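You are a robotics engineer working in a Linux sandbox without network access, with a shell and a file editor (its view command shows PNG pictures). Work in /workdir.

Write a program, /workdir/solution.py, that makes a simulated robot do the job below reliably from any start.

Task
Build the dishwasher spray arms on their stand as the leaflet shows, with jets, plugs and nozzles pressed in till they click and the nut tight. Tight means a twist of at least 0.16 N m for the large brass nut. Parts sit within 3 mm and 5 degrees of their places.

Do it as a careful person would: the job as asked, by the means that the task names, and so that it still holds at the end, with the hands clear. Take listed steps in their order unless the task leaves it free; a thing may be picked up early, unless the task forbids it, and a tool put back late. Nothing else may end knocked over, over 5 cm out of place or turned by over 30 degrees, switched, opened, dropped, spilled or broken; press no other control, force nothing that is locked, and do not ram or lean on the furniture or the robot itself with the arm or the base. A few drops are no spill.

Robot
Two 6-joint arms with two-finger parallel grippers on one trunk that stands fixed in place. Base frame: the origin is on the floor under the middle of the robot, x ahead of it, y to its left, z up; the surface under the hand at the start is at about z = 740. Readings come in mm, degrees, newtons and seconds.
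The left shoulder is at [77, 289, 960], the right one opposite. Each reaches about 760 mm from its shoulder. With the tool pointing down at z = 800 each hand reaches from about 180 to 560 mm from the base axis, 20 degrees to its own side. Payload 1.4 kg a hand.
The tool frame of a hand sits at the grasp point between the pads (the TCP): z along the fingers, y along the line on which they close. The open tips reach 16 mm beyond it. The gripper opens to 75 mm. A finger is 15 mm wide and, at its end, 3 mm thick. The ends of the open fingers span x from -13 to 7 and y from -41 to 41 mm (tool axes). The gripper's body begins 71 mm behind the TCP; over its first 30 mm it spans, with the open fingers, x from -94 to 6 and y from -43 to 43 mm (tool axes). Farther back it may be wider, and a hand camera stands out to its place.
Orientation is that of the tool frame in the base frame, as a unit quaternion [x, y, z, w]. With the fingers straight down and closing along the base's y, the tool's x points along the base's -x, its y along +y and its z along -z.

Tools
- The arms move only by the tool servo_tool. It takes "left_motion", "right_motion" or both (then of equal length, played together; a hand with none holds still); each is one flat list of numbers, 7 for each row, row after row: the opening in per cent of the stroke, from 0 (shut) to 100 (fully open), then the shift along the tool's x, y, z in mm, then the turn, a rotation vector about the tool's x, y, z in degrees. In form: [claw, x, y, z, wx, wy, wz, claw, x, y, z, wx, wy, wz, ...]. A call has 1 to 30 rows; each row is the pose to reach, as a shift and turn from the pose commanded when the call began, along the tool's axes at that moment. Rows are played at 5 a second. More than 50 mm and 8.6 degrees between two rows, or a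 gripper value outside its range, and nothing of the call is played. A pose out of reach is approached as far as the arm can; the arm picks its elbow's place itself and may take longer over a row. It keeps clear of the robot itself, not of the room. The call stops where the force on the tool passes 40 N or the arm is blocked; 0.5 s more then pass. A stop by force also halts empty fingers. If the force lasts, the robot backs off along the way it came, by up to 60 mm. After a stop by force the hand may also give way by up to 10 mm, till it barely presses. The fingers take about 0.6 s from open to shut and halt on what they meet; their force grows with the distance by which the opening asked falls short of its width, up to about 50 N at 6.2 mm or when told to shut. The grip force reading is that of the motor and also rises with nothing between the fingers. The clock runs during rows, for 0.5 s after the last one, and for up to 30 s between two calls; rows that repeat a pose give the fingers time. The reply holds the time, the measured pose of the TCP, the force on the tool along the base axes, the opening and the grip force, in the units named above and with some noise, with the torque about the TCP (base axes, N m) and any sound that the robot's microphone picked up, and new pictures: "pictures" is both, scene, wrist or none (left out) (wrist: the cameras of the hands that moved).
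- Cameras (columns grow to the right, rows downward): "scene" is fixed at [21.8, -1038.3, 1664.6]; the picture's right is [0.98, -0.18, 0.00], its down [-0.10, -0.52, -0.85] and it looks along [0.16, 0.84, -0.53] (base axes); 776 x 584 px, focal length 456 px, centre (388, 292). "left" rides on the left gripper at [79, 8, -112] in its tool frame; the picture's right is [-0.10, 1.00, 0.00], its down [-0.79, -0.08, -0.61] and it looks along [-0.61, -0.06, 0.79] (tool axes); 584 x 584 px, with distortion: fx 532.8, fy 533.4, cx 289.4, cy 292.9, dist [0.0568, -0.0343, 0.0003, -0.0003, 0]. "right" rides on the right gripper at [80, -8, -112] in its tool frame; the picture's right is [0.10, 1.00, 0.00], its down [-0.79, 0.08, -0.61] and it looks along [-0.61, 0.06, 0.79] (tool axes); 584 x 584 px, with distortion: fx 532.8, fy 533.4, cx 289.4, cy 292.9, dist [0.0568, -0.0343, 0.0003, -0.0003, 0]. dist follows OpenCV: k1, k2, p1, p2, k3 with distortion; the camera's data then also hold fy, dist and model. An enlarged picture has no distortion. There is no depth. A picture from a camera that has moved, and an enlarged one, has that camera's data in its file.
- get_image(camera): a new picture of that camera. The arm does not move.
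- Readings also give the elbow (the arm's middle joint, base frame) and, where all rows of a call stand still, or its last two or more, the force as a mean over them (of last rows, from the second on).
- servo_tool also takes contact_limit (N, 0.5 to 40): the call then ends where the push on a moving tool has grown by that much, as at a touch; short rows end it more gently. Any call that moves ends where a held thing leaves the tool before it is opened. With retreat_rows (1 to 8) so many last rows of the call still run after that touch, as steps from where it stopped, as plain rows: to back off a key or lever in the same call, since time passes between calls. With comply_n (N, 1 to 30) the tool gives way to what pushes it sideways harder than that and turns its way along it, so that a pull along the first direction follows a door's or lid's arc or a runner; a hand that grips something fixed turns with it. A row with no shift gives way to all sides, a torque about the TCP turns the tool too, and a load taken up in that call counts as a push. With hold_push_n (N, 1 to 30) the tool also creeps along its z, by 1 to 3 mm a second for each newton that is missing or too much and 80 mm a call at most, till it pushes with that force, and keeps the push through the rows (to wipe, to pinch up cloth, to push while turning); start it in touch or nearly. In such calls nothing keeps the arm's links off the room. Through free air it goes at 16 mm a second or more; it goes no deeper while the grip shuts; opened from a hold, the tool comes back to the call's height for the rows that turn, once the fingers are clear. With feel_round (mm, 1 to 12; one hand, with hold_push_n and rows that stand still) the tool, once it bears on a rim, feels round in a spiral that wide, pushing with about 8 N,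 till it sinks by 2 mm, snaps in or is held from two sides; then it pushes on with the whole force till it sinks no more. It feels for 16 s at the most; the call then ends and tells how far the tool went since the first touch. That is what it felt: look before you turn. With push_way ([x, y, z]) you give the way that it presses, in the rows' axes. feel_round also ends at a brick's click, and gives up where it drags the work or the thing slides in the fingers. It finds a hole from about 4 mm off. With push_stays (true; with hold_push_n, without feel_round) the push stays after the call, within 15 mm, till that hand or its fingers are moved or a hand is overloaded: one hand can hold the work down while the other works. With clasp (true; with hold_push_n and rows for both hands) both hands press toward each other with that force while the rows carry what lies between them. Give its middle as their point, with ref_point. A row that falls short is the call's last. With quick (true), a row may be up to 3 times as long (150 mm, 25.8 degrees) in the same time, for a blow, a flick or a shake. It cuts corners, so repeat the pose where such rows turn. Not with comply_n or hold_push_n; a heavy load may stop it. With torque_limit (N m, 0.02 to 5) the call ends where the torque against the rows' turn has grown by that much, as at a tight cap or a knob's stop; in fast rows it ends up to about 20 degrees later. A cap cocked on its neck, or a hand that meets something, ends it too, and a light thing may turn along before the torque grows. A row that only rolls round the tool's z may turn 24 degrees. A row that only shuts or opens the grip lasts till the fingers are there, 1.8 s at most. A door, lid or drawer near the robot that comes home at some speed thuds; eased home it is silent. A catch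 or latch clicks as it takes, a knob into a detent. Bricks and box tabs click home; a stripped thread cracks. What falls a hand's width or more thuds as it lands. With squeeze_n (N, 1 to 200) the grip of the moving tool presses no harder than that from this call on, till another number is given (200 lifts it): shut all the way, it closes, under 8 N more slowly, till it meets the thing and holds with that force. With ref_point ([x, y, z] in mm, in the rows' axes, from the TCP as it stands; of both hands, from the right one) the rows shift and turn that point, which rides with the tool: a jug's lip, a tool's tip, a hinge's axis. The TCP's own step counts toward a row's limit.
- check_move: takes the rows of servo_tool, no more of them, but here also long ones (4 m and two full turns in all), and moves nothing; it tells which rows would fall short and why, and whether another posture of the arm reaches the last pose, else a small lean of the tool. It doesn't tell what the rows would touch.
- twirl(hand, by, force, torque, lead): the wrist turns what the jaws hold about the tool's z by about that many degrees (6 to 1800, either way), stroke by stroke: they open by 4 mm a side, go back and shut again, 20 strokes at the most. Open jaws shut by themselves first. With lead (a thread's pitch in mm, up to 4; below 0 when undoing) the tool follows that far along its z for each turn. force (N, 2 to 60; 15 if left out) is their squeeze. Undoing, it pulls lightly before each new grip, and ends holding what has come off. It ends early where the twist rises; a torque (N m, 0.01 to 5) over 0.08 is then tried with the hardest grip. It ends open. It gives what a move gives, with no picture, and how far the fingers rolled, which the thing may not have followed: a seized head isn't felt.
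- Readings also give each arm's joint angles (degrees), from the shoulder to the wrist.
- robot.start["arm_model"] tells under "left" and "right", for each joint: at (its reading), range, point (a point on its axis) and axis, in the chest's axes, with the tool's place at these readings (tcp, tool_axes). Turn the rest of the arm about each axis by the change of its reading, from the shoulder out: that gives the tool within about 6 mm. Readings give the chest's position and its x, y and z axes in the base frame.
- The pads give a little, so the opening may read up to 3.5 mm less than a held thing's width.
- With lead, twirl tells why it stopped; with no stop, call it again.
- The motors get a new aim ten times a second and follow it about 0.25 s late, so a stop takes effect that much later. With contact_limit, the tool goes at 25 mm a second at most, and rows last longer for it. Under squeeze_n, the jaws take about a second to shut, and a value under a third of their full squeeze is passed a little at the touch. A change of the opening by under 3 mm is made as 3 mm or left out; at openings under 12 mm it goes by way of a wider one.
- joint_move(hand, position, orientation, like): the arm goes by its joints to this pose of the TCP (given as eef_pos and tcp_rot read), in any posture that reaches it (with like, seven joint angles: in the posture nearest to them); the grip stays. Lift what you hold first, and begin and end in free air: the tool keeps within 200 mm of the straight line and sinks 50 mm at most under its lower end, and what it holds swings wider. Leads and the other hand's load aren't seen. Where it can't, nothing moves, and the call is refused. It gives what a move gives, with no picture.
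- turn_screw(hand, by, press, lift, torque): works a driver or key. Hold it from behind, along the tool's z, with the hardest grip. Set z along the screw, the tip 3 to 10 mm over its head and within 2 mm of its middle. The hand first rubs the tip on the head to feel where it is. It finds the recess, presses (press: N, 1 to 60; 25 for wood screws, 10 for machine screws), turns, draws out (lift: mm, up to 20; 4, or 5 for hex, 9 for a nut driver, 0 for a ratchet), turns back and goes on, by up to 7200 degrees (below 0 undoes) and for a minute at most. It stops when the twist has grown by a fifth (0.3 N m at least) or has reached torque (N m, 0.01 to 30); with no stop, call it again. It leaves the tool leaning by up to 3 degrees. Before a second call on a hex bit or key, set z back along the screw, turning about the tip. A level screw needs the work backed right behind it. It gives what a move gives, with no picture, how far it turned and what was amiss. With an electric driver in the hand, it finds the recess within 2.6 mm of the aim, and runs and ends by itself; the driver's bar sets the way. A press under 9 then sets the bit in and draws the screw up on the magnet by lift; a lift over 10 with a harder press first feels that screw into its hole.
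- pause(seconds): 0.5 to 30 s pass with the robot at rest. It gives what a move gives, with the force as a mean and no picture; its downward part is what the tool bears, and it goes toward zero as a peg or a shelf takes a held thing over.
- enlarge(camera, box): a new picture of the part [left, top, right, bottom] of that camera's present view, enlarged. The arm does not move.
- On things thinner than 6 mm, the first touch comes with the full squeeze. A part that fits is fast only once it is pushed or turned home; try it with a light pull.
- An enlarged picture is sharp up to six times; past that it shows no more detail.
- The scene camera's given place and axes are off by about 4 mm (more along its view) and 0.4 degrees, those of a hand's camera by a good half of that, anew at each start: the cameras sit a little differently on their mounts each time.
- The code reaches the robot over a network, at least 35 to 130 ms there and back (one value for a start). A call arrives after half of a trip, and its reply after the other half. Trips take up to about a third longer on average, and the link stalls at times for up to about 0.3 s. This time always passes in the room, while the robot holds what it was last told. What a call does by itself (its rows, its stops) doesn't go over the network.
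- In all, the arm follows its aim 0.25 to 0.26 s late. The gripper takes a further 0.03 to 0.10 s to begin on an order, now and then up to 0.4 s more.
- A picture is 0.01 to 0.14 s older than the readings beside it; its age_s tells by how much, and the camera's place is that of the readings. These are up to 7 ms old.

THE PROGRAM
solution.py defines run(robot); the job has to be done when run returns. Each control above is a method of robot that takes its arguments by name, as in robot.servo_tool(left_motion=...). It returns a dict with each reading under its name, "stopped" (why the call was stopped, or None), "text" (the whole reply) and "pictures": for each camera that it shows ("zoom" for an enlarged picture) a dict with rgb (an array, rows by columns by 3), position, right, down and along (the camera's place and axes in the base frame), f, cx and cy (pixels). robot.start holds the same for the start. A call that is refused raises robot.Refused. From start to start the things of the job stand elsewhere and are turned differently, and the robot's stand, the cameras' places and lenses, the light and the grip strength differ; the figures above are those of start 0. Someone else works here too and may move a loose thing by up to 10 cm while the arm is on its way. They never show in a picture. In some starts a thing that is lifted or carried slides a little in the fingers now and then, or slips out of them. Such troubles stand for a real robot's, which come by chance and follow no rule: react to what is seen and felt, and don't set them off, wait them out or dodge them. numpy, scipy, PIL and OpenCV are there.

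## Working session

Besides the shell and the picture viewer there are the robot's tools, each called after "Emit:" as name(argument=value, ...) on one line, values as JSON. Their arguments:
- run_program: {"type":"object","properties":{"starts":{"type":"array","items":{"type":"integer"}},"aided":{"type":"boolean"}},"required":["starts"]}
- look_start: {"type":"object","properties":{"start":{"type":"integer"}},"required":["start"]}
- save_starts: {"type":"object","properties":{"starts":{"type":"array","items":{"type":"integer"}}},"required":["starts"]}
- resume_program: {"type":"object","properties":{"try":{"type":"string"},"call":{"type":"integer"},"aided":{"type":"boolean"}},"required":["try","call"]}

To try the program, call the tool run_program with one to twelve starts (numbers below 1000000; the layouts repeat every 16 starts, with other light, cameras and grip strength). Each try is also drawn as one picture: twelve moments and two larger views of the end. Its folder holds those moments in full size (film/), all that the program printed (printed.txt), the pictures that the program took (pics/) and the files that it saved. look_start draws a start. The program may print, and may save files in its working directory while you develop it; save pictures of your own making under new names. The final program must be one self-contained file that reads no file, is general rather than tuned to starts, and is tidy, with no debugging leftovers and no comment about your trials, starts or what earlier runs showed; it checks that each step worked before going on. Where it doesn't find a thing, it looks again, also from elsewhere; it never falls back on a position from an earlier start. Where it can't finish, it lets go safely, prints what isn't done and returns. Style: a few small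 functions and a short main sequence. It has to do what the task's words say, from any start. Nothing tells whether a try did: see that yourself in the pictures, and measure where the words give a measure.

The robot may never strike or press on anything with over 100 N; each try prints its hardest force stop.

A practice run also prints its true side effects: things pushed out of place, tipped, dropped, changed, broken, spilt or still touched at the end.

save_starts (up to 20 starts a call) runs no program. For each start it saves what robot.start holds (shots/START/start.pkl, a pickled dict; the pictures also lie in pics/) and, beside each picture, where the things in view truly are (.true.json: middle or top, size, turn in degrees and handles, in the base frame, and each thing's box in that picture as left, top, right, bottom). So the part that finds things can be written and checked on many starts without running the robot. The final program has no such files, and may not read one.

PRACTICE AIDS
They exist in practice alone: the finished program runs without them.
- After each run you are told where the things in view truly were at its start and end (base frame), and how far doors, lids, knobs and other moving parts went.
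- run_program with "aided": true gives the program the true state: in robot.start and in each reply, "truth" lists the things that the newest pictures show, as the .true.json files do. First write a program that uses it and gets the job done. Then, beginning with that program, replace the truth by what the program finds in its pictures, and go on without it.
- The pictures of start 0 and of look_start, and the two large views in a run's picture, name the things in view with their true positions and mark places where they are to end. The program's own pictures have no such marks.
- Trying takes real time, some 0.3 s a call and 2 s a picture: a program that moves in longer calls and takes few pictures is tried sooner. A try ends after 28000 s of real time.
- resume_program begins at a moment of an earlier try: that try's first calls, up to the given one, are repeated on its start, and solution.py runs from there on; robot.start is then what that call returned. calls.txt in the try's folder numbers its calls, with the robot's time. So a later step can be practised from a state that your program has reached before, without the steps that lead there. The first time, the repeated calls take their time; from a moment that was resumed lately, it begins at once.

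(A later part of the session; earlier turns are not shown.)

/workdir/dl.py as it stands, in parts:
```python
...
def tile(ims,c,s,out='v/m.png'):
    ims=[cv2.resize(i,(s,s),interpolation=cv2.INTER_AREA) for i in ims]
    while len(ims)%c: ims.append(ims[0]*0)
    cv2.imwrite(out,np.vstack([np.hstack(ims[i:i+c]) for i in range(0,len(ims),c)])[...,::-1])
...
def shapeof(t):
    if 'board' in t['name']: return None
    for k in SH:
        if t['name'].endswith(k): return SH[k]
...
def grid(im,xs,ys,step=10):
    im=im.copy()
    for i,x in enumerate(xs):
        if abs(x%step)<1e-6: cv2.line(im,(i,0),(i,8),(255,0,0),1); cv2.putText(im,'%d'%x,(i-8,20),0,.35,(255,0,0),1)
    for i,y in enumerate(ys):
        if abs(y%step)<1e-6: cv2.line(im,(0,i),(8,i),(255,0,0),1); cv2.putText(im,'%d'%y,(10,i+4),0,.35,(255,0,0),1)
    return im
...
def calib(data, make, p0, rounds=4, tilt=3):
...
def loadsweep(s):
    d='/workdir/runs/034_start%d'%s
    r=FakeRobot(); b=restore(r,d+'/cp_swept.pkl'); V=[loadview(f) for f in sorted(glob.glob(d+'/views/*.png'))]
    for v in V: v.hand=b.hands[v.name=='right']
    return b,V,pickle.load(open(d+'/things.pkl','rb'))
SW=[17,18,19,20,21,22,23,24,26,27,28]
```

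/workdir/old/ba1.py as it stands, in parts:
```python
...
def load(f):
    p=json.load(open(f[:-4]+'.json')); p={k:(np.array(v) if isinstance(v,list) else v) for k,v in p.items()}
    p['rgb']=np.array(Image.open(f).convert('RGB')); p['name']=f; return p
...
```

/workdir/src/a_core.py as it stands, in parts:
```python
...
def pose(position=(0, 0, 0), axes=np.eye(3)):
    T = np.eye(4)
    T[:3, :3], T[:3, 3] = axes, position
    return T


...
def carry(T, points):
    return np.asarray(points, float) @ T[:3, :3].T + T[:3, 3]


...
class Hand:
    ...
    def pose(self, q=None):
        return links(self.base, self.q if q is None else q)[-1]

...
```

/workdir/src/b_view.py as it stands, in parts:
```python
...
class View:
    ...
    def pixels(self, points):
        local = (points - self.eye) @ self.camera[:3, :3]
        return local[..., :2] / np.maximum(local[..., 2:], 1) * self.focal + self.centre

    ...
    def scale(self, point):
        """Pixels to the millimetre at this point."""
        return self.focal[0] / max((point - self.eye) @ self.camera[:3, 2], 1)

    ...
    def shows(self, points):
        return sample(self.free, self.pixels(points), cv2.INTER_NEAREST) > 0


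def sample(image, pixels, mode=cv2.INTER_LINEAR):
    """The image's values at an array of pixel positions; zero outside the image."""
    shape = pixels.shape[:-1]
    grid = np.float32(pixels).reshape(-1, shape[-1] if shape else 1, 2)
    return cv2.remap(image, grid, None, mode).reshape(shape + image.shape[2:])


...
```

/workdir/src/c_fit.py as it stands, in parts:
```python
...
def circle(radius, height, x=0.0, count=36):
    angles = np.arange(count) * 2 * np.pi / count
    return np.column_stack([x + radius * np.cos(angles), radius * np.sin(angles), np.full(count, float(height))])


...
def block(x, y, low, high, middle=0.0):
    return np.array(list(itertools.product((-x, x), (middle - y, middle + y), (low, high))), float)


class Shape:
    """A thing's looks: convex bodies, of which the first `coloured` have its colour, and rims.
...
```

```bash
cd /workdir; cat old/e_skill.py old/x5.py old/x6.py
```

```text
# ---------------------------------------------------------------- handling

PINCH = np.array([2.0, 0.0, 11.0])      # where the fingertips hold small things


def up(T, height):
    return pose(UP * height) @ T


def pinched(held):
    """A pose in the tool's frame as the jaws leave it: in the middle, and square to the pads."""
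    return frame(held[:3, 3] * (1, 0, 1), held[:3, 2] * (1, 0, 1), held[:3, 0])


class Job:
    def __init__(self, robot):
        self.hands = [Hand(robot, name) for name in ("left", "right")]
        self.things = [slab("table", pose((600, 0, TABLE)), 900, 900, -40, 0)]

    def all(self, shape):
        return [thing for thing in self.things if thing.shape is shape]

    def room(self, hand, *skip, gap=None):
        return Room([thing for thing in self.things if thing is not hand.load and thing not in skip], hand, gap, hand.load)

    def travel(self, hand, q, *skip):
        if q is None:
            raise Trouble("out of reach")
        hand.follow(self.room(hand, *skip).route(hand.q, q))

    def park(self, hand):
        q = hand.solve(pose((250, 440 * hand.side, 1000)) @ leaning(0.5 * hand.side, 0))
        if abs(q - hand.q).max() > 5 * DEG:
            self.travel(hand, q)

    def use(self, hand):
        for other in self.hands:
            if other is not hand:
                self.park(other)

    def refit(self, hand, thing, shift=(4, 4, 2), tilt=(5, 5, 5), points=None):
        view = hand.close_up(carry(thing.T, thing.shape.cloud * 1.1 + np.sign(thing.shape.cloud) * 6) if points is None else points)
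        T, score = fit([view], thing.shape, thing.T, near(thing.T, shift, tilt), (5, 3, 2, 1, 0.6, 0.4))
        note("refit", thing.shape.name, T[:3, 3], T[:3, 3] - thing.place, rotvec(T @ inverse(thing.T)) / DEG, score); show(view, (thing.shape, T))
        thing.T = T
        return score

    def refit_load(self, hand):
        thing, tool = hand.load, hand.pose()
        T0 = tool @ pinched(thing.T)
        view = hand.close_up(carry(T0, block(1, 1, -1, 1) * min(thing.shape.radius * 1.2 + 8, 45)))
        T, score = fit([view], thing.shape, T0, near(T0, (3, 0.7, 3), (0.7, 4, 0.7), tool[:3, :3]))
        note("load", thing.shape.name, carry(inverse(view.tool), T[:3, 3]), thing.T[:3, 3], rotvec(inverse(view.tool) @ T @ inverse(thing.T)) / DEG, score); show(view, (thing.shape, T))
        thing.T = inverse(view.tool) @ T
        return score

    def grasps(self, hand, thing, leans):
        """The ways in which a hand can take a thing: (cost, lean, tool pose in the thing's frame)."""
        shape, found = thing.shape, []
        room = self.room(hand, thing, gap=shape.width + 12)
        pinch = PINCH if shape.top < 7.9 else np.array([0, 0, 6.0])
        level = bearing(thing.T[2, :3]) if thing.T[2, 2] ** 2 < 0.97 else 0
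        spins = (0, 180) if shape.holes else range(0, 360, 15) if thing.T[2, 2] ** 2 > 0.8 else (0, 180, 12, -12, 168, 192)
        for lean, spin in itertools.product(leans, spins):
            grasp = placed(leaning(spin * DEG + level * (not shape.holes), lean * DEG), pinch, UP * (shape.top - 6) / 2)
            if shape.top == 6:
                grasp = placed(grasp, np.array([-2 if lean < 0 else 3, 0, 16]), UP * -1)
            T = thing.T @ grasp
            if T[2, 2] > -0.5 or abs(T[2, 1]) > 0.3:
                continue
            for rise in (0, 1.5, 3, 4.5):
                q, above = hand.solve(up(T, rise), 4 * DEG), hand.solve(up(T, 45), 2 * DEG)
                if q is None or above is None:
                    break
                gaps = np.r_[room.gaps(q), room.gaps(0.6 * q + 0.4 * above)]
                if gaps.min() > 0.3:
                    found.append((np.sum(np.exp(-gaps / 2)) + 0.15 * rise + strain(q), lean, inverse(thing.T) @ up(T, rise)))
                    break
        return sorted(found, key=lambda way: way[0])

    def pick(self, hand, thing, grasp):
        shape = thing.shape
        self.use(hand)
        hand.gap = shape.width + 12
        self.travel(hand, hand.solve(up(thing.T @ grasp, 45)))
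        axes = (thing.T @ grasp)[:3, :3]
        self.refit(hand, thing)
        T = thing.T @ grasp
        hand.follow(hand.line(up(T, 18)))
        e1 = hand.settle(up(T, 18), PINCH, 1.2, UP, 3)
        hand.follow(hand.line(up(T, 2), pace=6))
        note("lands", (hand.pose() - T)[:3, 3])
        e2 = hand.settle(T, PINCH, 1.0, T[:3, 1], 2, tries=5)
        note("settled", e1, e2, (hand.pose() - T)[:3, 3])
        hand.grip(0, 200)
        held = pinched(inverse(hand.pose()) @ thing.T)
        note("gripped", hand.opening, (hand.pose() - T)[:3, 3], held[:3, 3])
        thing.T, hand.load = held, thing
        hand.slide(UP * 40)
        self.refit_load(hand)

    def settings(self, hand, held, place, azimuths, heights, skip, gap):
        """The ways to bring a held thing upright to a place: (cost, the thing's pose there)."""
        room, found = self.room(hand, *skip, gap=gap), []
        room.balls = hand_balls(hand, gap)
        for azimuth in azimuths:
            goal = pose(place) @ turn(2, azimuth - bearing(inverse(held)[:3, 1]) + np.pi / 2)
            path = [hand.solve(up(goal, height) @ inverse(held), 4 * DEG) for height in heights]
            if all(q is not None for q in path):
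                free = room.clearance(*path)
                if free > 0:
                    found.append((np.exp(-free / 4) + max(strain(q) for q in path), goal))
        return sorted(found, key=lambda way: way[0])

    def release(self, hand, away=45):
        thing = hand.load
        thing.T, hand.load = hand.pose() @ thing.T, None
        hand.grip(thing.shape.width + 12)
        hand.slide(unit(UP - hand.pose()[:3, 2]) * away)


def strain(q):
    """Grows as the joints near their limits."""
    return np.sum(np.exp(-np.minimum(q - LIMITS[0], LIMITS[1] - q) / (7 * DEG)))
def from_truth(job, rb):
    SH = {'jet': JET, 'plug': PLUG, 'nozzle': NOZZLE, 'spacer': SPACER, 'ring': RING, 'nut': NUT, 'stand': STAND, 'wash arm': WASH_ARM, 'rinse arm': RINSE_ARM, 'jet board': JET_BOARD}
    seen = {}
    for t in rb.start['truth'] + [t for n, k, o in LOG for t in o.get('truth', [])]: seen[t['name'], tuple(t['centre'])] = t
    for t in seen.values():
        for k, sh in SH.items():
            if t['name'].endswith(k) and t['centre'][2] > 700:
                T = pose(t['centre']) @ turn(2, t['yaw'] * DEG) @ turn(1, t['tilt'] * DEG) @ pose((0, 0, -(sh.top + sh.bottom) / 2))
                job.things.append(Thing(sh, T)); note(t['name'], t['centre'], t['yaw'], t['tilt'])
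def plan_thread(job, thing, seat):
    stand = job.all(STAND)[0]; best = []
    for hand in job.hands:
        ways = job.grasps(hand, thing, range(-40, 50, 5))
        for lean in set(w[1] for w in ways):
            cost, _, grasp = [w for w in ways if w[1] == lean][0]
            s = job.settings(hand, inverse(grasp), stand.place + UP * seat, np.arange(0, 360, 10) * DEG, np.linspace(3, 160 - seat - thing.shape.bottom, 4), [thing], thing.shape.width + 12)
            if s: best.append((cost + s[0][0], hand, lean, grasp, s[0][1]))
    best.sort(key=lambda b: b[0]); note('plans', [(round(float(b[0]), 2), b[1].name, b[2]) for b in best[:4]])
    return best[0]
def thread(job, thing, seat):
    stand = job.all(STAND)[0]; shape = thing.shape
    cost, hand, lean, grasp, goal = plan_thread(job, thing, seat)
    job.pick(hand, thing, grasp); tr(shape.name[-4:])
    def tool(height):
        return pose(stand.place + UP * height, goal[:3, :3]) @ inverse(thing.T)
    hover = 145 - shape.bottom + 12
    job.travel(hand, hand.solve(tool(hover)))
    job.refit_load(hand)
    job.refit(hand, stand, (2, 2, 2), (0.3, 0.3, 0.1), carry(stand.T, block(25, 25, 60, 150)))
    note('settle', hand.settle(tool(hover - 6), thing.place, 1.0, UP, 2.5)); show(hand.close_up(carry(stand.T, block(25, 25, 110, 170))), (STAND, stand.T), (shape, hand.pose() @ thing.T)); tr(shape.name[-4:] + '|stand')
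    for height in (130, 100, 70, seat + 2):
        if height < seat + 2: continue
        hand.follow(hand.line(tool(height), pace=6))
        note('down', height, hand.where(thing.place) - stand.place, hand.reply[hand.name + '_wrist_force'])
        show(hand.picture()); tr(shape.name[-4:] + '|stand')
    job.release(hand)
    job.refit(hand, thing); tr(shape.name[-4:] + '|stand')
    thing.fitted = True
def overhead(job, hand, point, distance=210):
    room = job.room(hand); best = []
    for az, lean, side in itertools.product(range(-90, 91, 15), (-30, -15, 0, 15, 30), (0,)):
        R = leaning(bearing(point - hand.base) + az * DEG, lean * DEG)
        q = hand.solve(placed(R, hand.mount[:3, 3] + (hand.mount @ turn(0, 0.25))[:3, 2] * distance, point), 4 * DEG)
        if q is not None and room.clearance(q) > 10: best.append((strain(q) + 0.3 * abs(q - hand.q).max() + lean / 60, q))
    job.travel(hand, min(best, key=lambda b: b[0])[1])
def swing(job, hand, arm, start, end):
    hub = arm.place; way = np.sign(end - start); R0 = 80; lag = way * 21 / R0
    az = bearing(hub - hand.base)
    def T(a, h=0): return placed(leaning(az, 45 * DEG), np.array([2, 0, 13.]), hub + heading(a - lag) * R0 + UP * (h - 3))
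    hand.gap = 0
    job.travel(hand, hand.solve(T(start - way * 0.2, 40)))
    hand.follow(hand.line(T(start - way * 0.2)))
    angles = np.linspace(start - way * 0.2, end, int(abs(end - start) / (4 * DEG)))
    hand.follow([hand.solve(T(a)) for a in angles])
    note('swing', end / DEG, bearing(hand.where((2, 0, 13)) - hub) / DEG + lag / DEG)
    show(hand.picture()); tr('wash arm|stand')
    hand.follow(hand.line(T(end - way * 0.12)) + hand.line(T(end - way * 0.12, 50), hand.solve(T(end - way * 0.12))))
    show(hand.picture()); tr('wash arm|stand')
    arm.T = pose(hub) @ turn(2, end)

def plan_insert(job, thing, arm, hole):
    best = []; place = carry(arm.T, hole) + UP * 6
    for hand in job.hands:
        ways = job.grasps(hand, thing, range(-65, -15, 5))
        for lean in set(w[1] for w in ways):
            cost, _, grasp = [w for w in ways if w[1] == lean][0]
            s = job.settings(hand, inverse(grasp), place, bearing(arm.T[:3, 1]) + np.r_[-30:31:10, 150:211:10] * DEG, (6, 40), [thing], thing.shape.width + 5)
            if s: best.append((cost + s[0][0] + (lean / 50) ** 2, hand, lean, grasp, s[0][1]))
    best.sort(key=lambda b: b[0]); note('plans', [(round(float(b[0]), 2), b[1].name, b[2]) for b in best])
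    return best[0]
def hover(job, thing, arm, hole, off=(0, 0, 0)):
    cost, hand, lean, grasp, goal = plan_insert(job, thing, arm, hole)
    job.pick(hand, thing, grasp); tr(thing.shape.name[-3:])
    tip = lambda: carry(thing.T, UP * thing.shape.bottom)
    def tool(shift):
        return placed(goal @ inverse(thing.T), tip(), carry(arm.T, hole) + shift + off)
    job.travel(hand, hand.solve(tool(UP * 14)))
    for height in (6, 2.5):
        job.refit_load(hand)
        job.refit(hand, arm, (2, 2, 1.5), (0.7, 0.7, 3), carry(arm.T, hole + block(50, 25, 0, 0)))
        arc = hand.arc(tip())
        note('settle', hand.settle(tool(arc / arc[2] * height), tip(), 0.35, arc, 1.2), arc)
    job.refit_load(hand)
    job.refit(hand, arm, (2, 2, 1.5), (0.7, 0.7, 3), carry(arm.T, hole + block(50, 25, 0, 0)))
    note('tip rel hole', hand.where(tip()) - carry(arm.T, hole), 'axis', (hand.pose() @ thing.T)[:3, 2]); tr('wash arm|' + thing.shape.name[-3:])
    return hand, tip()
def status(job, hand, tip, arm, hole, text):
    p = carry(arm.T, hole); v = hand.close_up(p + block(35, 35, 0, 10)); show(v, text=text)
    note(text, hand.where(tip) - p, hand.reply[hand.name + '_wrist_force'], hand.opening, (hand.aim - hand.read) / DEG)
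    note('    ', *['%s %s y%d t%d;' % (t['name'].split()[-1], [int(x) for x in t['centre']], t['yaw'], t['tilt']) for t in truth('arm|jet|plug|nozzle') if 'leaf' not in t['name'] and 'rinse arm' not in t['name'] and (t['centre'][2] > 790)])
END = np.array([2.0, 0, 15.0])
def presser(job, hand, point, *skip):
    room = job.room(hand, *skip, gap=0); best = []
    for az, lean in itertools.product(range(-90, 91, 15), range(-20, 50, 10)):
        T = placed(leaning(bearing(point - hand.base) + az * DEG, lean * DEG), END, point)
        qs = [hand.solve(up(T, h), 8 * DEG) for h in (0, 25)]
        if all(q is not None for q in qs) and room.clearance(*qs) > 5:
            best.append((strain(qs[0]) + norm(hand.jacobian(qs[0], END)[2, 3:]) / 100, az, lean, T))
    b = min(best, key=lambda b: b[0]); note('presser', b[:3]); return b[3]
def align(job, hand, arm, hole, azimuth, pretilt):
    thing = hand.load; tip = lambda: carry(thing.T, UP * thing.shape.bottom)
    out = unit(flat(carry(arm.T, hole) - arm.place))
    def tool(shift):
        held = thing.T
        goal = twist([0, 0, 0, *np.cross(UP, out) * pretilt]) @ turn(2, azimuth - bearing(inverse(held)[:3, 1]) + np.pi / 2)
        return placed(goal @ inverse(held), tip(), carry(arm.T, hole) + shift)
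    job.refit_load(hand)
    hand.slide(UP * 15); hand.follow(hand.line(tool(UP * 12)))
    for height in (7, 2.5):
        job.refit_load(hand)
        job.refit(hand, arm, (2, 2, 1.5), (0.7, 0.7, 3), carry(arm.T, hole + block(50, 25, 0, 0)))
        arc = hand.arc(tip())
        note('settle', hand.settle(tool(arc / arc[2] * height), tip(), 0.4, arc, 1.2, angle=0.8 * DEG, tries=6), arc, hand.q / DEG)
    note('tip rel hole', hand.where(tip()) - carry(arm.T, hole), 'axis', (hand.pose() @ thing.T)[:3, 2], out); tr('wash arm|' + thing.shape.name[-3:])
    return tip()

def spy(job, hand, p, direction, distance=260):
    best = []
    for el, roll in itertools.product((3, 8, 15), range(-90, 91, 15)):
        q = looking(hand, p + unit(heading(direction) + UP * np.tan(el * DEG)) * distance, p, roll * DEG)
        if q is not None and job.room(hand).clearance(q) > 8: best.append((el + abs(roll) / 100, q))
    return min(best, key=lambda b: b[0])[1] if best else None
```

```bash
cd /workdir; cat old/x7.py old/x8.py old/x9.py; cat sh.py
```

```text
def insert(job, thing, arm, hole, pretilt=4.5 * DEG, leans=range(-50, 45, 4)):
    best = []; place = carry(arm.T, hole) + UP * 6
    for hand in job.hands:
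        ways = job.grasps(hand, thing, leans)
        for lean in set(w[1] for w in ways):
            cost, _, grasp = [w for w in ways if w[1] == lean][0]
            s = job.settings(hand, inverse(grasp), place, bearing(arm.T[:3, 1]) + (np.r_[-30:31:10, 150:211:10] if lean < -30 else np.r_[0:360:15]) * DEG, (0, 40), [thing], thing.shape.width + 5)
            if s: best.append((cost + s[0][0] + ((lean + 20) / 50) ** 2, hand, lean, grasp, s[0][1]))
    best.sort(key=lambda b: b[0]); note('plans', [(round(float(b[0]), 2), b[1].name, b[2]) for b in best[:4]])
    cost, hand, lean, grasp, goal = best[0]
    azimuth = bearing((goal @ grasp)[:3, 1]) - np.pi / 2
    job.pick(hand, thing, grasp); tr(thing.shape.name[-3:])
    tip = lambda: carry(thing.T, UP * thing.shape.bottom)
    out = unit(flat(carry(arm.T, hole) - arm.place))
    def tool(shift):
        goal = twist([0, 0, 0, *np.cross(UP, out) * pretilt]) @ turn(2, azimuth - bearing(inverse(thing.T)[:3, 1]) + np.pi / 2)
        return placed(goal @ inverse(thing.T), tip(), carry(arm.T, hole) + shift)
    job.travel(hand, hand.solve(tool(UP * 14)))
    job.hub = arm.place.copy(); measure(job, hand, arm, hole)
    arc = hand.arc(tip()); hand.follow(hand.line(tool(arc / arc[2] * 6)))
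    note('settle', hand.settle(tool(arc / arc[2] * 6), tip(), 0.8, arc, 1.2, angle=0.8 * DEG, tries=4), arc, hand.q / DEG)
    return hand
def measure(job, hand, arm, hole, loaded=False, text=''):
    thing = hand.load
    view = hand.close_up(carry(arm.T, hole + block(46, 18, 0, 20)))
    T0 = view.tool @ thing.T
    T, s1 = fit([view], thing.shape, T0, near(T0, (2, 1, 2), (2, 4, 2), view.tool[:3, :3]), (2, 1, 0.6, 0.4, 0.3))
    thing.T = inverse(view.tool) @ T
    for body in thing.shape.bodies: view.fill(view.free, carry(T, body * (1.08, 1.08, 1)), 0)
    at_hub = near(pose(job.hub, frame((0, 0, 0), UP, arm.T[:3, 0])[:3, :3]), (2.5, 2.5, 4), (2, 3, 3) if loaded else (0.3, 0.3, 3), arm.T[:3, :3])
    A, s2 = fit([view], arm.shape, arm.T, lambda S: 4 * at_hub(S), (6, 4, 2, 1, 0.6, 0.4))
    rel = inverse(A) @ T
    miss = carry(rel, UP * thing.shape.bottom) - hole
    note(text, 'miss', miss, 'axis', rel[:2, 2] / DEG, 'bar', A[:3, 2] / DEG, s1, s2, hand.reply[hand.name + '_wrist_force'], 'held', thing.T[:3, 3]); show(view, (thing.shape, T), (arm.shape, A), text=text)
    note('    ', *['%s %s y%d t%d;' % (t['name'].split()[-1], [int(x) for x in t['centre']], t['yaw'], t['tilt']) for t in truth('arm|jet|plug|nozzle') if 'leaf' not in t['name'] and (t['centre'][2] > 790 or 'stand' in t['name'])])
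    arm.T = A
    return miss
def aim(job, hand, arm, hole, pretilt=4.5 * DEG):
    thing = hand.load; tip = lambda: carry(thing.T, UP * thing.shape.bottom)
    azimuth = bearing(hand.pose()[:3, 1]) - np.pi / 2
    out = unit(flat(carry(arm.T, hole) - arm.place))
    def tool(shift):
        goal = twist([0, 0, 0, *np.cross(UP, out) * pretilt]) @ turn(2, azimuth - bearing(inverse(thing.T)[:3, 1]) + np.pi / 2)
        return placed(goal @ inverse(thing.T), tip(), carry(arm.T, hole) + shift)
    for k in range(6):
        measure(job, hand, arm, hole, text='aim')
        arc = hand.arc(tip()); arc /= arc[2]
        off = hand.where(tip()) - carry(arm.T, hole)
        note('landing', off - arc * (off[2] - 1), off[2])
        if norm((off - arc * (off[2] - 1))[:2]) < 0.45 and off[2] < 5: break
        note('settle', hand.settle(tool(UP + arc * 2), tip(), 0.3, unit(arc), 1.0, angle=1.2 * DEG, tries=4))
    return tip()
def press(job, hand, arm, hole, tip, forces):
    def st(t): measure(job, hand, arm, hole, True, t)
    flatT = arm.T; hand.sounds = ''
    hand.sink(tip, 6 + abs(hole[0]) * 0.08); st('sink')
    for F in forces:
        hand.push(tip, -UP * F); st('push %d' % F)
        if 'snap' in hand.sounds: break
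    hand.push(tip, -UP * 1); thing = hand.load
    job.release(hand); arm.T = flatT; status(job, hand, tip, arm, hole, 'released')
    job.things.remove(thing); arm.shape = filled(arm.shape, hole, thing.shape)
def cone(hand, held, place, az):
    return pose(place) @ turn(2, az - bearing(inverse(held)[:3, 1]) + np.pi / 2) @ inverse(held)
def span(job, hand, held, place):
    az0 = bearing(place - hand.base); room = job.room(hand, *job.all(NUT), gap=44); room.balls = hand_balls(hand, 44)
    ok = [a for a in np.arange(-130, 131, 5) for q in [hand.solve(cone(hand, held, place, az0 + a * DEG), 5 * DEG)] if q is not None and room.clearance(q) > 0]
    return az0, ok
STACK = Shape('stack', None, [turned((3.9,130),(3.9,144),(3,145))] + [RING.bodies[0] + UP * 123], [(circle(17.5, 128), 1, 'any'), (circle(3, 145), 1, 'any'),(circle(6.7,128),1,'any')])
PIN = Shape('pin', None, [turned((3.9,130),(3.9,144),(3,145))], [(circle(3, 145), 1, 'any'),(circle(6.7,128),1,'any'),(circle(4.7,130),1,'any')])
NP = np.array([3, 0, 14.])
def strokes(job, hand, squeezes):
    stand = job.all(STAND)[0]; lean = 35 * DEG
    def st(t):
        v = hand.close_up(carry(stand.T, block(22, 22, 115, 160))); T0 = job.W
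        f = v.free.copy(); v.free[:] = 1
        T, s = fit([v], NUT, T0, near(T0, (4, 4, 4), (1, 1, 1)), (3, 2, 1, 0.6, 0.4, 0.3)); v.free = f; job.W = T
        for b in NUT.bodies: v.fill(v.free, carry(T, b * 1.05), 0)
        S0 = pose(T[:3, 3] * (1, 1, 0) + UP * (stand.place[2] + 123))
        S, s2 = fit([v], RING, S0, near(S0, (1, 1, 4), (.2, .2, .2)), (4, 2, 1, .6, .4, .3)); stand.T = pose(S[:3, 3] - UP * 123)
        show(v, (NUT, T), (RING, S), text=t)
        note(t, 'gap', T[:3, 3] - S[:3, 3] - UP * 12.5, T[:3, 3], s, s2, [(x['centre'], x['yaw']) for x in truth('nut|stand|rinse arm')])
    def path(angles): return [hand.solve(placed(leaning(a, lean), NP, job.W[:3, 3] + UP * 1), -3 * DEG) for a in angles]
    az0 = bearing(stand.place - hand.base)
    ok = [a for a in az0 + np.arange(-100, 101, 5) * DEG if hand.solve(placed(leaning(a, lean), NP, job.W[:3, 3] + UP * 1), 6 * DEG) is not None]
    note(len(ok) * 5)
    for k, (squeeze, n) in enumerate(squeezes):
        hand.grip(46, 200, rows=3)
        here = bearing(hand.pose()[:3, 1]) - np.pi / 2; here = (here + np.pi) % (2 * np.pi) - np.pi
        hand.follow(path([a for a in ok[:n] if a > here]))
        st('stroke %d' % k)
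        if k == 0: hand.settle(hand.pose(path(ok[:n][-1:])[0]), NP, 1.0, tries=2)
        hand.grip(0, squeeze, 7); o = hand.opening; off = hand.where(NP) - job.W[:3, 3]
        try: hand.follow(path(ok[:n][::-1]))
        except Trouble: pass
        note('   end off', (hand.where(NP) - job.W[:3, 3]) @ hand.pose()[:3, :3])
        F, M = np.array(hand.reply[hand.name + '_wrist_force']), np.array(hand.reply[hand.name + '_moment'])
        note('   sq', squeeze, o, hand.opening, hand.reply[hand.name + '_gripper_force'], off, 'torque', M[2] + np.cross(hand.where((0, 0, 0)) - hand.where(NP), F)[2] / 1000, F, (hand.aim - hand.read) / DEG, hand.sounds)
def run(robot):
    rb = Rec(robot, 1800)
    try:
        job = restore(rb, '/workdir/runs/029_start0/cp_nearly.pkl'); L, R = job.hands; hand = R
        R.take(rb.start); R.aim = R.read + np.array([0.64, 1.03, -1.26, 1.85, -0.91, 1.49]) * DEG; job.W = pose((535, -78, 874.8)); R.gap = 46
        def path(angles): return [hand.solve(placed(leaning(a, 35 * DEG), NP, job.W[:3, 3]), -3 * DEG) for a in angles]
        az0 = bearing(job.W[:3, 3] - hand.base) + 20 * DEG
        for squeeze in (None, 20, 200):
            hand.grip(46, 200); hand.follow(path([az0 + 10 * DEG])); hand.follow(path([az0]))
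            if squeeze: hand.grip(0, squeeze, 7)
            for k in range(0, 60, 4 if squeeze else 20):
                hand.follow(path([az0 - (k + 2) * DEG, az0 - (k + 4) * DEG]))
                F, M = np.array(hand.reply[hand.name + '_wrist_force']), np.array(hand.reply[hand.name + '_moment'])
                note(squeeze, k, (bearing(hand.pose()[:3, 1]) - np.pi / 2 - az0) / DEG % 360 - 360, hand.opening, 'torque', M[2] + np.cross(hand.where((0, 0, 0)) - hand.where(NP), F)[2] / 1000, (hand.aim - hand.read)[3:] / DEG, (hand.where(NP) - job.W[:3, 3]) @ hand.pose()[:3, :3], hand.sounds)
            hand.grip(46, 200); hand.picture(); tr('nut|stand')
    except Exception as e:
        import traceback; note(traceback.format_exc()[-400:])
    finally:
        rb.save()
import sys,glob,cv2,numpy as np
d=sorted(glob.glob('/workdir/runs/%s*'%sys.argv[1]))[0]; fs=sorted(glob.glob(d+'/views/*.jpg'))
sel=[]
for a in sys.argv[4:]:
    lo,_,hi=a.partition('-'); sel+=list(range(int(lo),int(hi or lo)+1))
if sel: fs=[f for f in fs if int(f[-7:-4]) in sel]
c,s=int(sys.argv[2]),int(sys.argv[3]); ims=[cv2.resize(cv2.imread(f),(s,s),interpolation=cv2.INTER_AREA) for f in fs]
while len(ims)%c: ims.append(ims[0]*0)
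cv2.imwrite('/workdir/v/m.png',np.vstack([np.hstack(ims[i:i+c]) for i in range(0,len(ims),c)]))
```

View /workdir/start0/pics/000_scene.png

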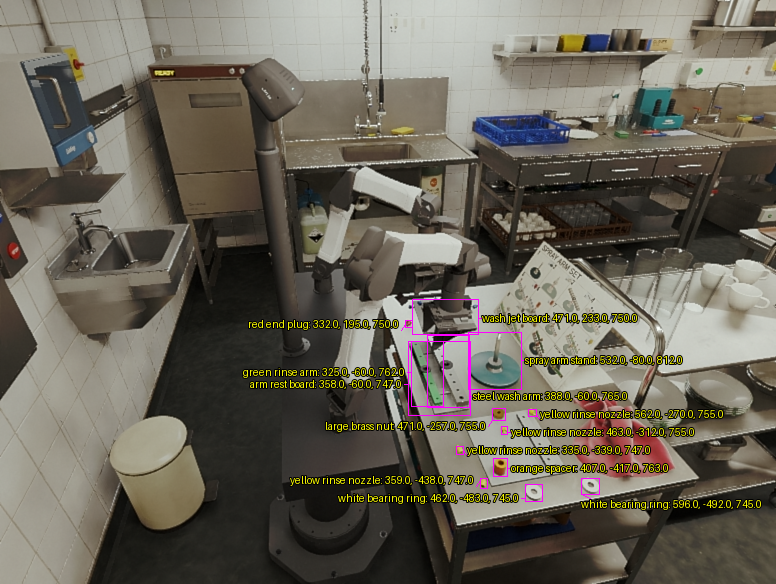

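```bash
cd /workdir; cat > t2.py <<'E'
from dl import *
s=int(sys.argv[1]); b,V,tr_=loadsweep(s)
tile([v.rgb for v in V[:12]],4,480)
for t in sorted(tr_,key=lambda t:t['name']): print(t['name'],t['centre'],t.get('size'),t['yaw'],t['tilt'])
E
timeout 100 python t2.py 18
```

```text
arm rest board [413.0, 27.0, 747.0] [310.0, 100.0, 14.0] -92.0 0
blue wash jet [520.0, 380.0, 756.0] [16.0, 16.0, 21.0] 21.0 90
blue wash jet [545.0, 425.0, 756.0] [16.0, 16.0, 21.0] -7.0 90
blue wash jet [457.0, 245.0, 756.0] [16.0, 16.0, 21.0] -38.0 90
blue wash jet [379.0, 316.0, 748.0] [16.0, 16.0, 21.0] -125.0 90
blue wash jet [621.0, 329.0, 748.0] [16.0, 16.0, 21.0] -16.0 90
blue wash jet [445.0, 389.0, 756.0] [16.0, 16.0, 21.0] -23.0 90
green rinse arm [354.0, 37.0, 756.0] [270.0, 32.0, 16.0] 87.0 35
large brass nut [371.0, -269.0, 747.0] [32.0, 32.0, 15.0] -83.0 0
orange spacer [520.0, -244.0, 763.0] [28.0, 28.0, 30.0] -179.0 0
red end plug [614.0, 265.0, 750.0] [22.0, 22.0, 21.0] -73.0 0
red end plug [405.0, 382.0, 758.0] [22.0, 22.0, 21.0] -2.0 0
rinse nozzle board [520.0, -250.0, 750.0] [200.0, 190.0, 20.0] -90.0 0
spray arm stand [590.0, -3.0, 812.0] [156.0, 156.0, 145.0] -66.0 0
steel wash arm [443.0, 25.0, 765.0] [300.0, 40.0, 22.0] -92.0 0
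wash jet board [501.0, 321.0, 750.0] [200.0, 190.0, 20.0] -82.0 0
white bearing ring [524.0, -176.0, 753.0] [36.0, 36.0, 10.0] -70.0 0
white bearing ring [366.0, -206.0, 745.0] [36.0, 36.0, 10.0] -31.0 0
yellow rinse nozzle [553.0, -364.0, 750.0] [14.0, 14.0, 20.0] -101.0 180
yellow rinse nozzle [605.0, -257.0, 755.0] [14.0, 14.0, 20.0] -60.0 90
yellow rinse nozzle [404.0, -318.0, 747.0] [14.0, 14.0, 20.0] 25.0 90
yellow rinse nozzle [612.0, -401.0, 747.0] [14.0, 14.0, 20.0] -47.0 90
```

View /workdir/v/m.png

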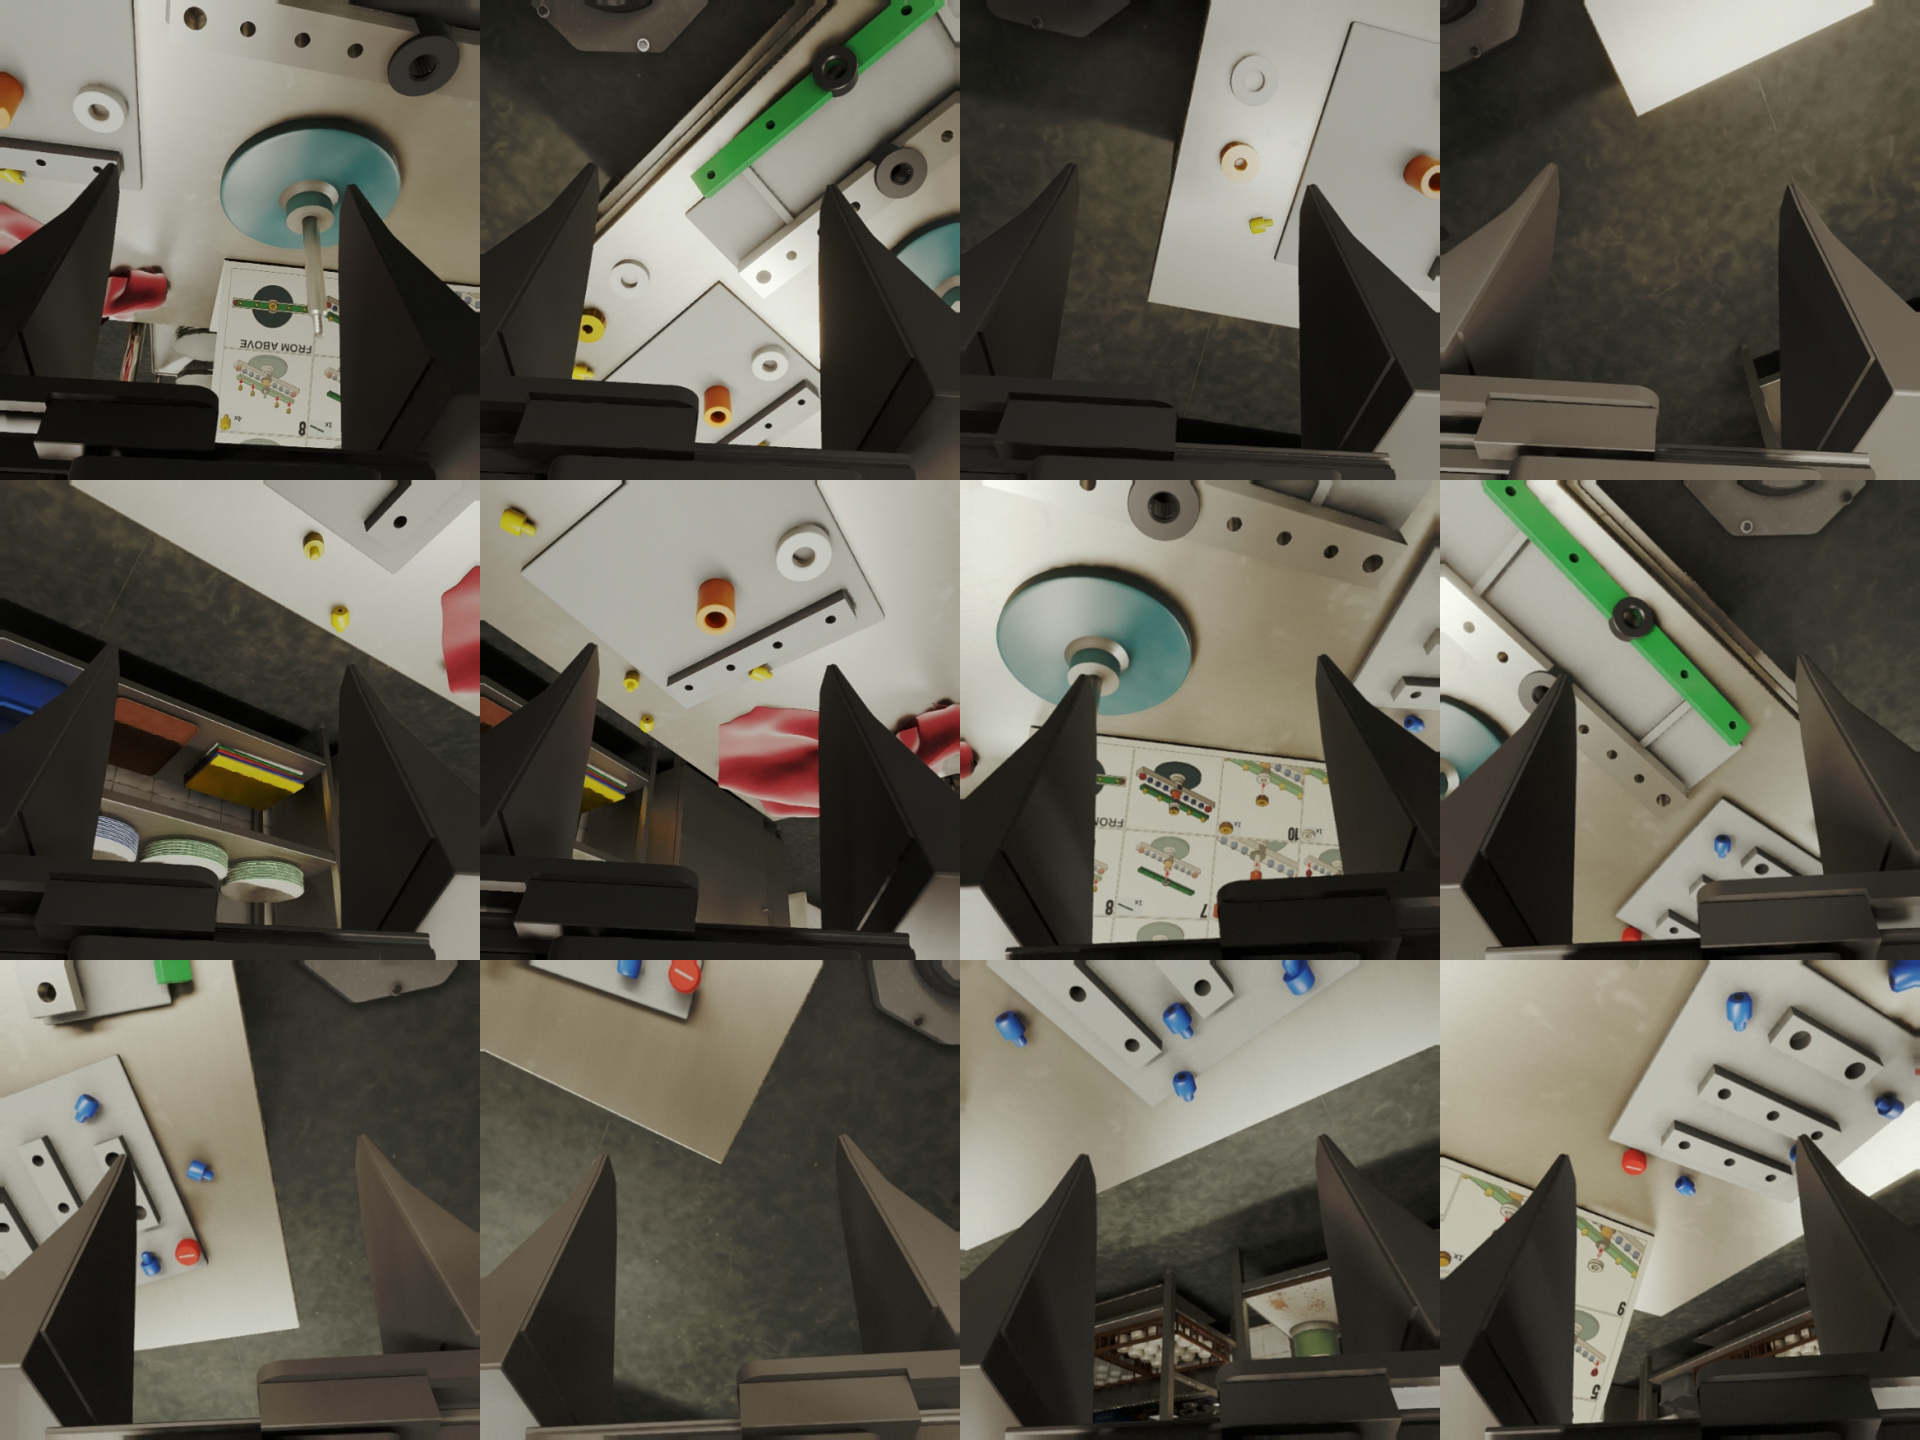

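```bash
cd /workdir; cat > t2.py <<'E'
from dl import *
import json
for s in range(16):
    T={}
    for f in glob.glob('shots/%d/pics/*.true.json'%s):
        d=json.load(open(f)); d=d if isinstance(d,list) else d.get('things',d)
        for t in d: T[t['name'],tuple(t['centre'])]=t
    if s+16 in SW:
        for t in loadsweep(s+16)[2]: T[t['name'],tuple(t['centre'])]=t
    T=list(T.values()); P=np.array([t['centre'] for t in T if shapeof(t) and t['centre'][2]>700]); g=lambda k:[(t['centre'][:2],t['yaw']) for t in T if k in t['name']][:1]
    print(s,len(P),P.min(0),P.max(0),g('stand'),g('rest'),g('wash arm'),g('rinse arm'),g('jet board'),g('nozzle board'))
    if s==0: print(set(t['name'] for t in T))
E
timeout 100 python t2.py | sed 's/\.0//g'
```

```text
0 11 [ 332. -492.  745.] [596. 267. 763.] [([532, -80], 69)] [([358, -60], -90)] [([388, -60], -90)] [([325, -60], -90)] [([471, 233], -93)] []
{'green rinse arm', 'arm rest board', 'steel wash arm', 'orange spacer', 'blue wash jet', 'large brass nut', 'white bearing ring', 'red end plug', 'yellow rinse nozzle', 'spray arm stand', 'wash jet board'}
1 16 [ 378. -448.  745.] [663. 377. 763.] [([594, 60], -97)] [([413, 3], -97)] [([443, -1], -97)] [([381, 7], -97)] [([520, 280], -90)] [([525, -277], -88)]
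2 16 [ 366. -401.  745.] [621. 425. 763.] [([590, -3], -66)] [([413, 27], -92)] [([443, 25], -92)] [([354, 37], 87)] [([501, 321], -82)] [([520, -250], -90)]
3 16 [ 372. -286.  745.] [631. 562. 761.] [([590, 118], -79)] [([418, 130], -93)] [([448, 128], -93)] [([385, 131], -93)] [([520, 430], -90)] [([517, -153], -89)]
4 14 [ 320. -441.  747.] [633. 323. 758.] [([526, -27], 171)] [] [([386, -49], -94)] [([322, -67], -98)] [] []
5 16 [ 281. -427.  747.] [540. 428. 758.] [([490, 1], -71)] [] [([338, -12], -88)] [([275, -14], -88)] [] []
6 15 [ 268. -284.  745.] [537. 518. 758.] [([456, 159], -91)] [] [([338, 140], -90)] [([275, 140], -90)] [] []
7 14 [ 268. -451.  745.] [584. 408. 758.] [([484, -54], -163)] [] [([338, -10], -90)] [([275, -10], -90)] [] []
8 16 [ 414. -371.  745.] [683. 411. 758.] [([657, 105], 7)] [([456, 52], -95)] [([486, 49], -95)] [([424, 55], -95)] [([569, 330], -89)] [([593, -235], -95)]
9 13 [ 324. -481.  745.] [571. 339. 758.] [([527, -66], -86)] [] [([386, -63], -85)] [([313, -26], -87)] [] []
10 16 [ 327. -326.  745.] [623. 473. 758.] [([531, 53], -77)] [([356, 79], -84)] [([386, 82], -84)] [([324, 75], -84)] [([457, 370], -96)] [([470, -200], -90)]
11 15 [ 259. -499.  745.] [555. 370. 763.] [([474, -70], -97)] [] [([338, -60], -90)] [([254, -31], -95)] [] []
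12 16 [ 321. -433.  745.] [595. 416. 758.] [([528, -74], -21)] [([361, -29], -90)] [([391, -29], -90)] [([328, -29], -90)] [([482, 276], -87)] [([470, -300], -90)]
13 13 [ 309. -435.  747.] [584. 360. 758.] [([515, 49], -97)] [] [([388, -10], -90)] [([325, -10], -90)] [] []
14 13 [ 261. -364.  745.] [537. 411. 758.] [([486, 95], 163)] [] [([348, 44], -88)] [([285, 42], -88)] [] []
15 13 [ 333. -448.  745.] [576. 395. 758.] [([518, -52], -98)] [] [([388, 2], -88)] [([325, -1], -88)] [] []
```

```bash
cd /workdir; cat > t2.py <<'E'
from dl import *
# rectified looks at the rest and the boards, from the true places
res=pickle.load(open('fix.pkl','rb')); ims=[]
def rect(V,T,z,ex=170,ey=110,k=2):
    xs=np.arange(-ex*k,ex*k)/k; ys=np.arange(-ey*k,ey*k)/k
    P=carry(T,np.dstack([*np.meshgrid(xs,ys),np.zeros((len(ys),len(xs)))])); P[...,2]=z
    v=max(V,key=lambda v:v.shows(P[::20,::20]).mean()*v.scale(T[:3,3]))
    return grid(sample(v.rgb,v.pixels(P)),xs,ys,20)
for s in (17,19,26):
    b,V,tr_=loadsweep(s)
    ims.append(np.hstack([rect(V,res[s,'steel wash arm'],748),rect(V,res[s,'nozzle board'],748,120),rect(V,res[s,'jet board'],748,120)]))
cv2.imwrite('v/m.png',np.vstack(ims)[...,::-1])
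E
timeout 100 python t2.py
```

```text
(no output)
```

View /workdir/v/m.png

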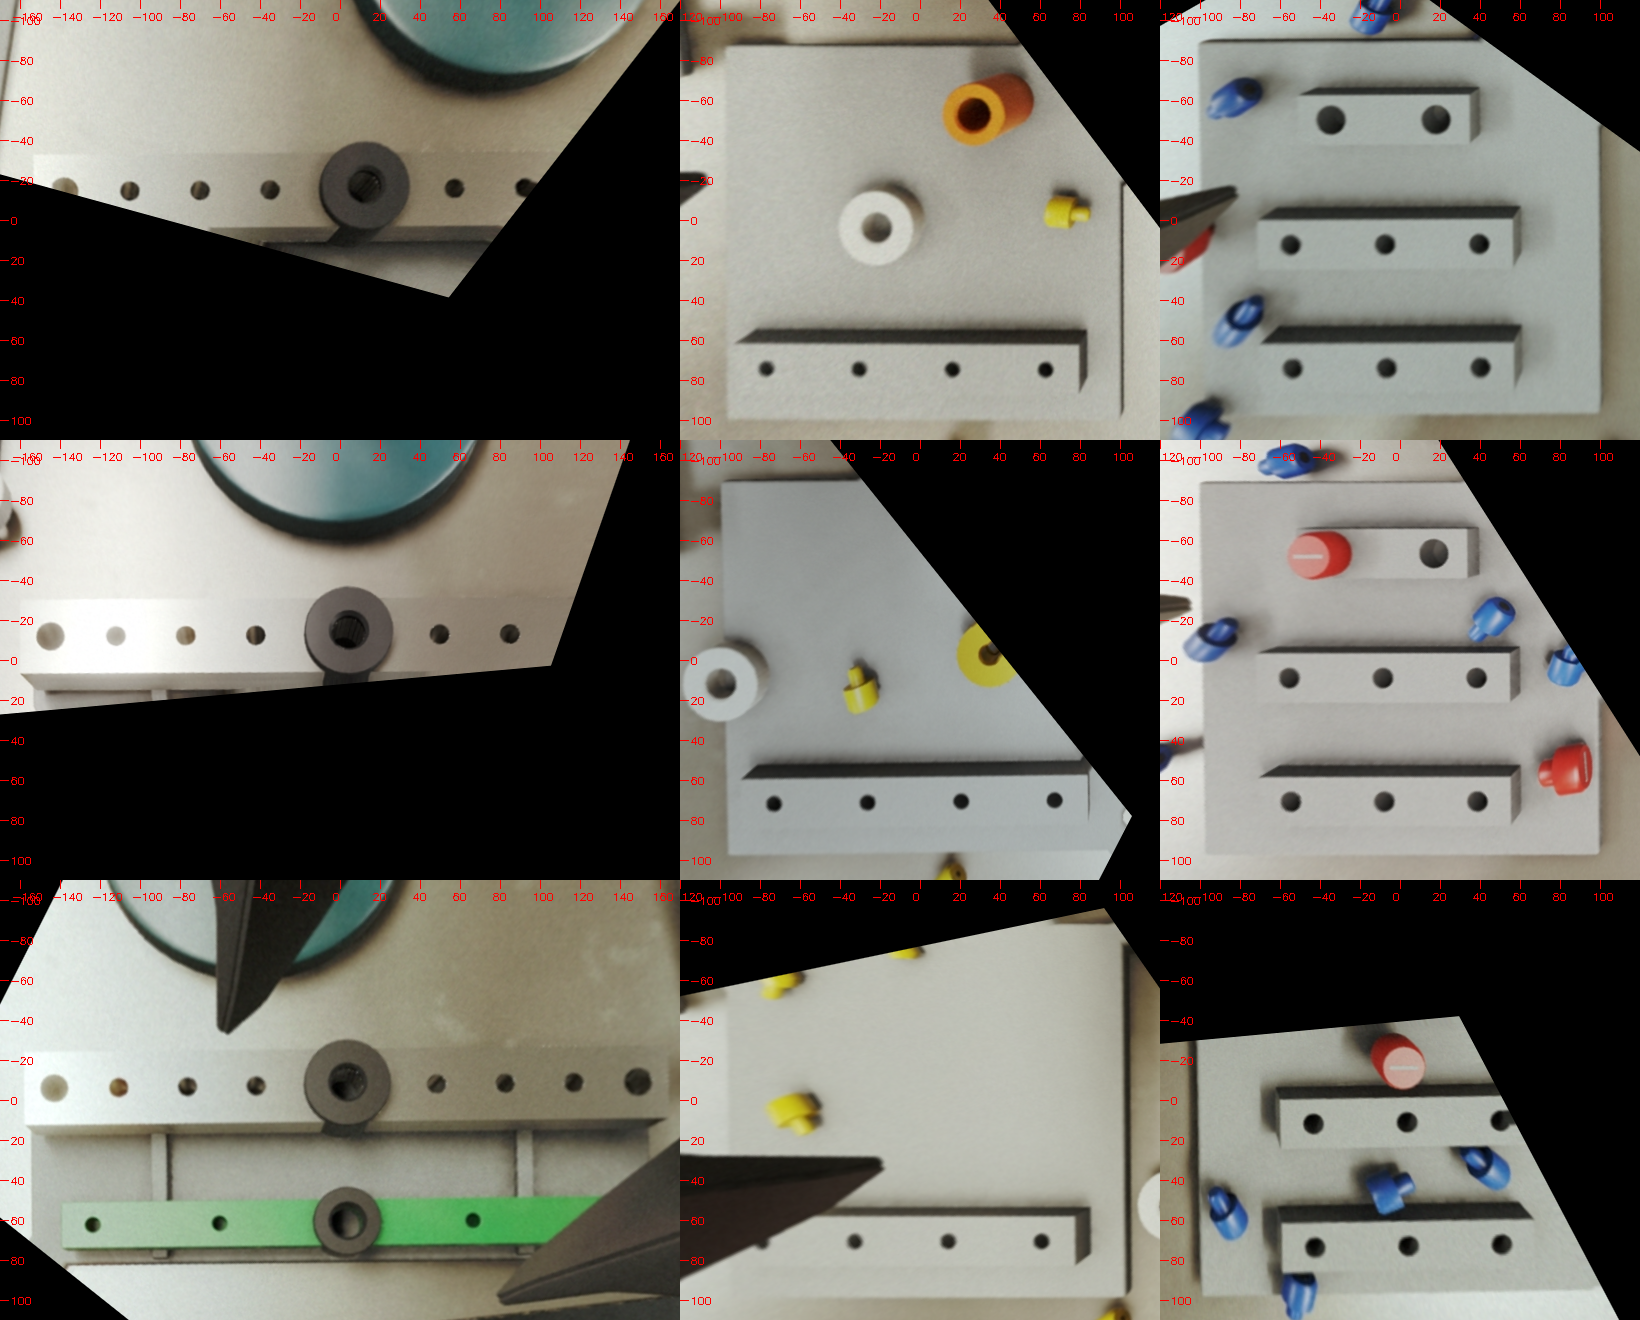

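```bash
cd /workdir; cat > t2.py <<'E'
from dl import *
res=pickle.load(open('fix.pkl','rb'))
def mk(bars,px,py,h0,h1,w):
    rims = [(circle(radius, h1, x) + (0, y, 0), 1, "hole") for y, _, radius, places in bars for x in places]
    bodies = [block(px, py, 0, h0)] + [block(length / 2, w, h0, h1, y) for y, length, _, _ in bars]
    return Shape('b', None, bodies, rims + [(body[[1, 3, 7, 5]], 1, "any") for body in bodies])
D={'jet board':[],'nozzle board':[]}
for s in SW[:8]:
    b,V,tr_=loadsweep(s)
    for k in D:
        T=res[s,k]@pose((0,4,0)); P=carry(T,block(80,80,10,10))
        for v in sorted(V,key=lambda v:-v.shows(carry(T,circle(70,10))).mean())[:2]: D[k].append((v,T))
calib(D['jet board'],lambda p:mk([(p[0],p[3],p[5],(-25,25)),(p[1],p[4],p[6],(-45,0,45)),(p[2],p[4],p[6],(-45,0,45))],p[7],p[8],8,20,p[9]),[-59,1,61,80,122,6.5,4.7,100,95,12],tilt=0.5)
calib(D['nozzle board'],lambda p:mk([(p[0],p[1],p[2],(-67.5,-22.5,22.5,67.5))],p[3],p[4],8,20,p[5]),[61,166,3.8,100,95,12],tilt=0.5)
E
timeout 300 python t2.py
```

```text
[-59.04   0.75  60.42  82.04 121.87   6.82   4.76  99.75  94.31  11.73] +- [0.08 0.07 0.07 0.11 0.12 0.02 0.02 0.08 0.09 0.03] [0.67 0.75 0.7  0.82 0.77 0.61 0.67 0.69 0.84 0.81 0.85 0.82 0.82 0.86 0.63 0.56]
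[ 60.79 165.67   3.57  99.73  94.45  11.88] +- [0.11 0.21 0.03 0.12 0.13 0.09] [0.66 0.6  0.66 0.6  0.54 0.63 0.57 0.68 0.68 0.69 0.57 0.73 0.71 0.7  0.66 0.56]
```

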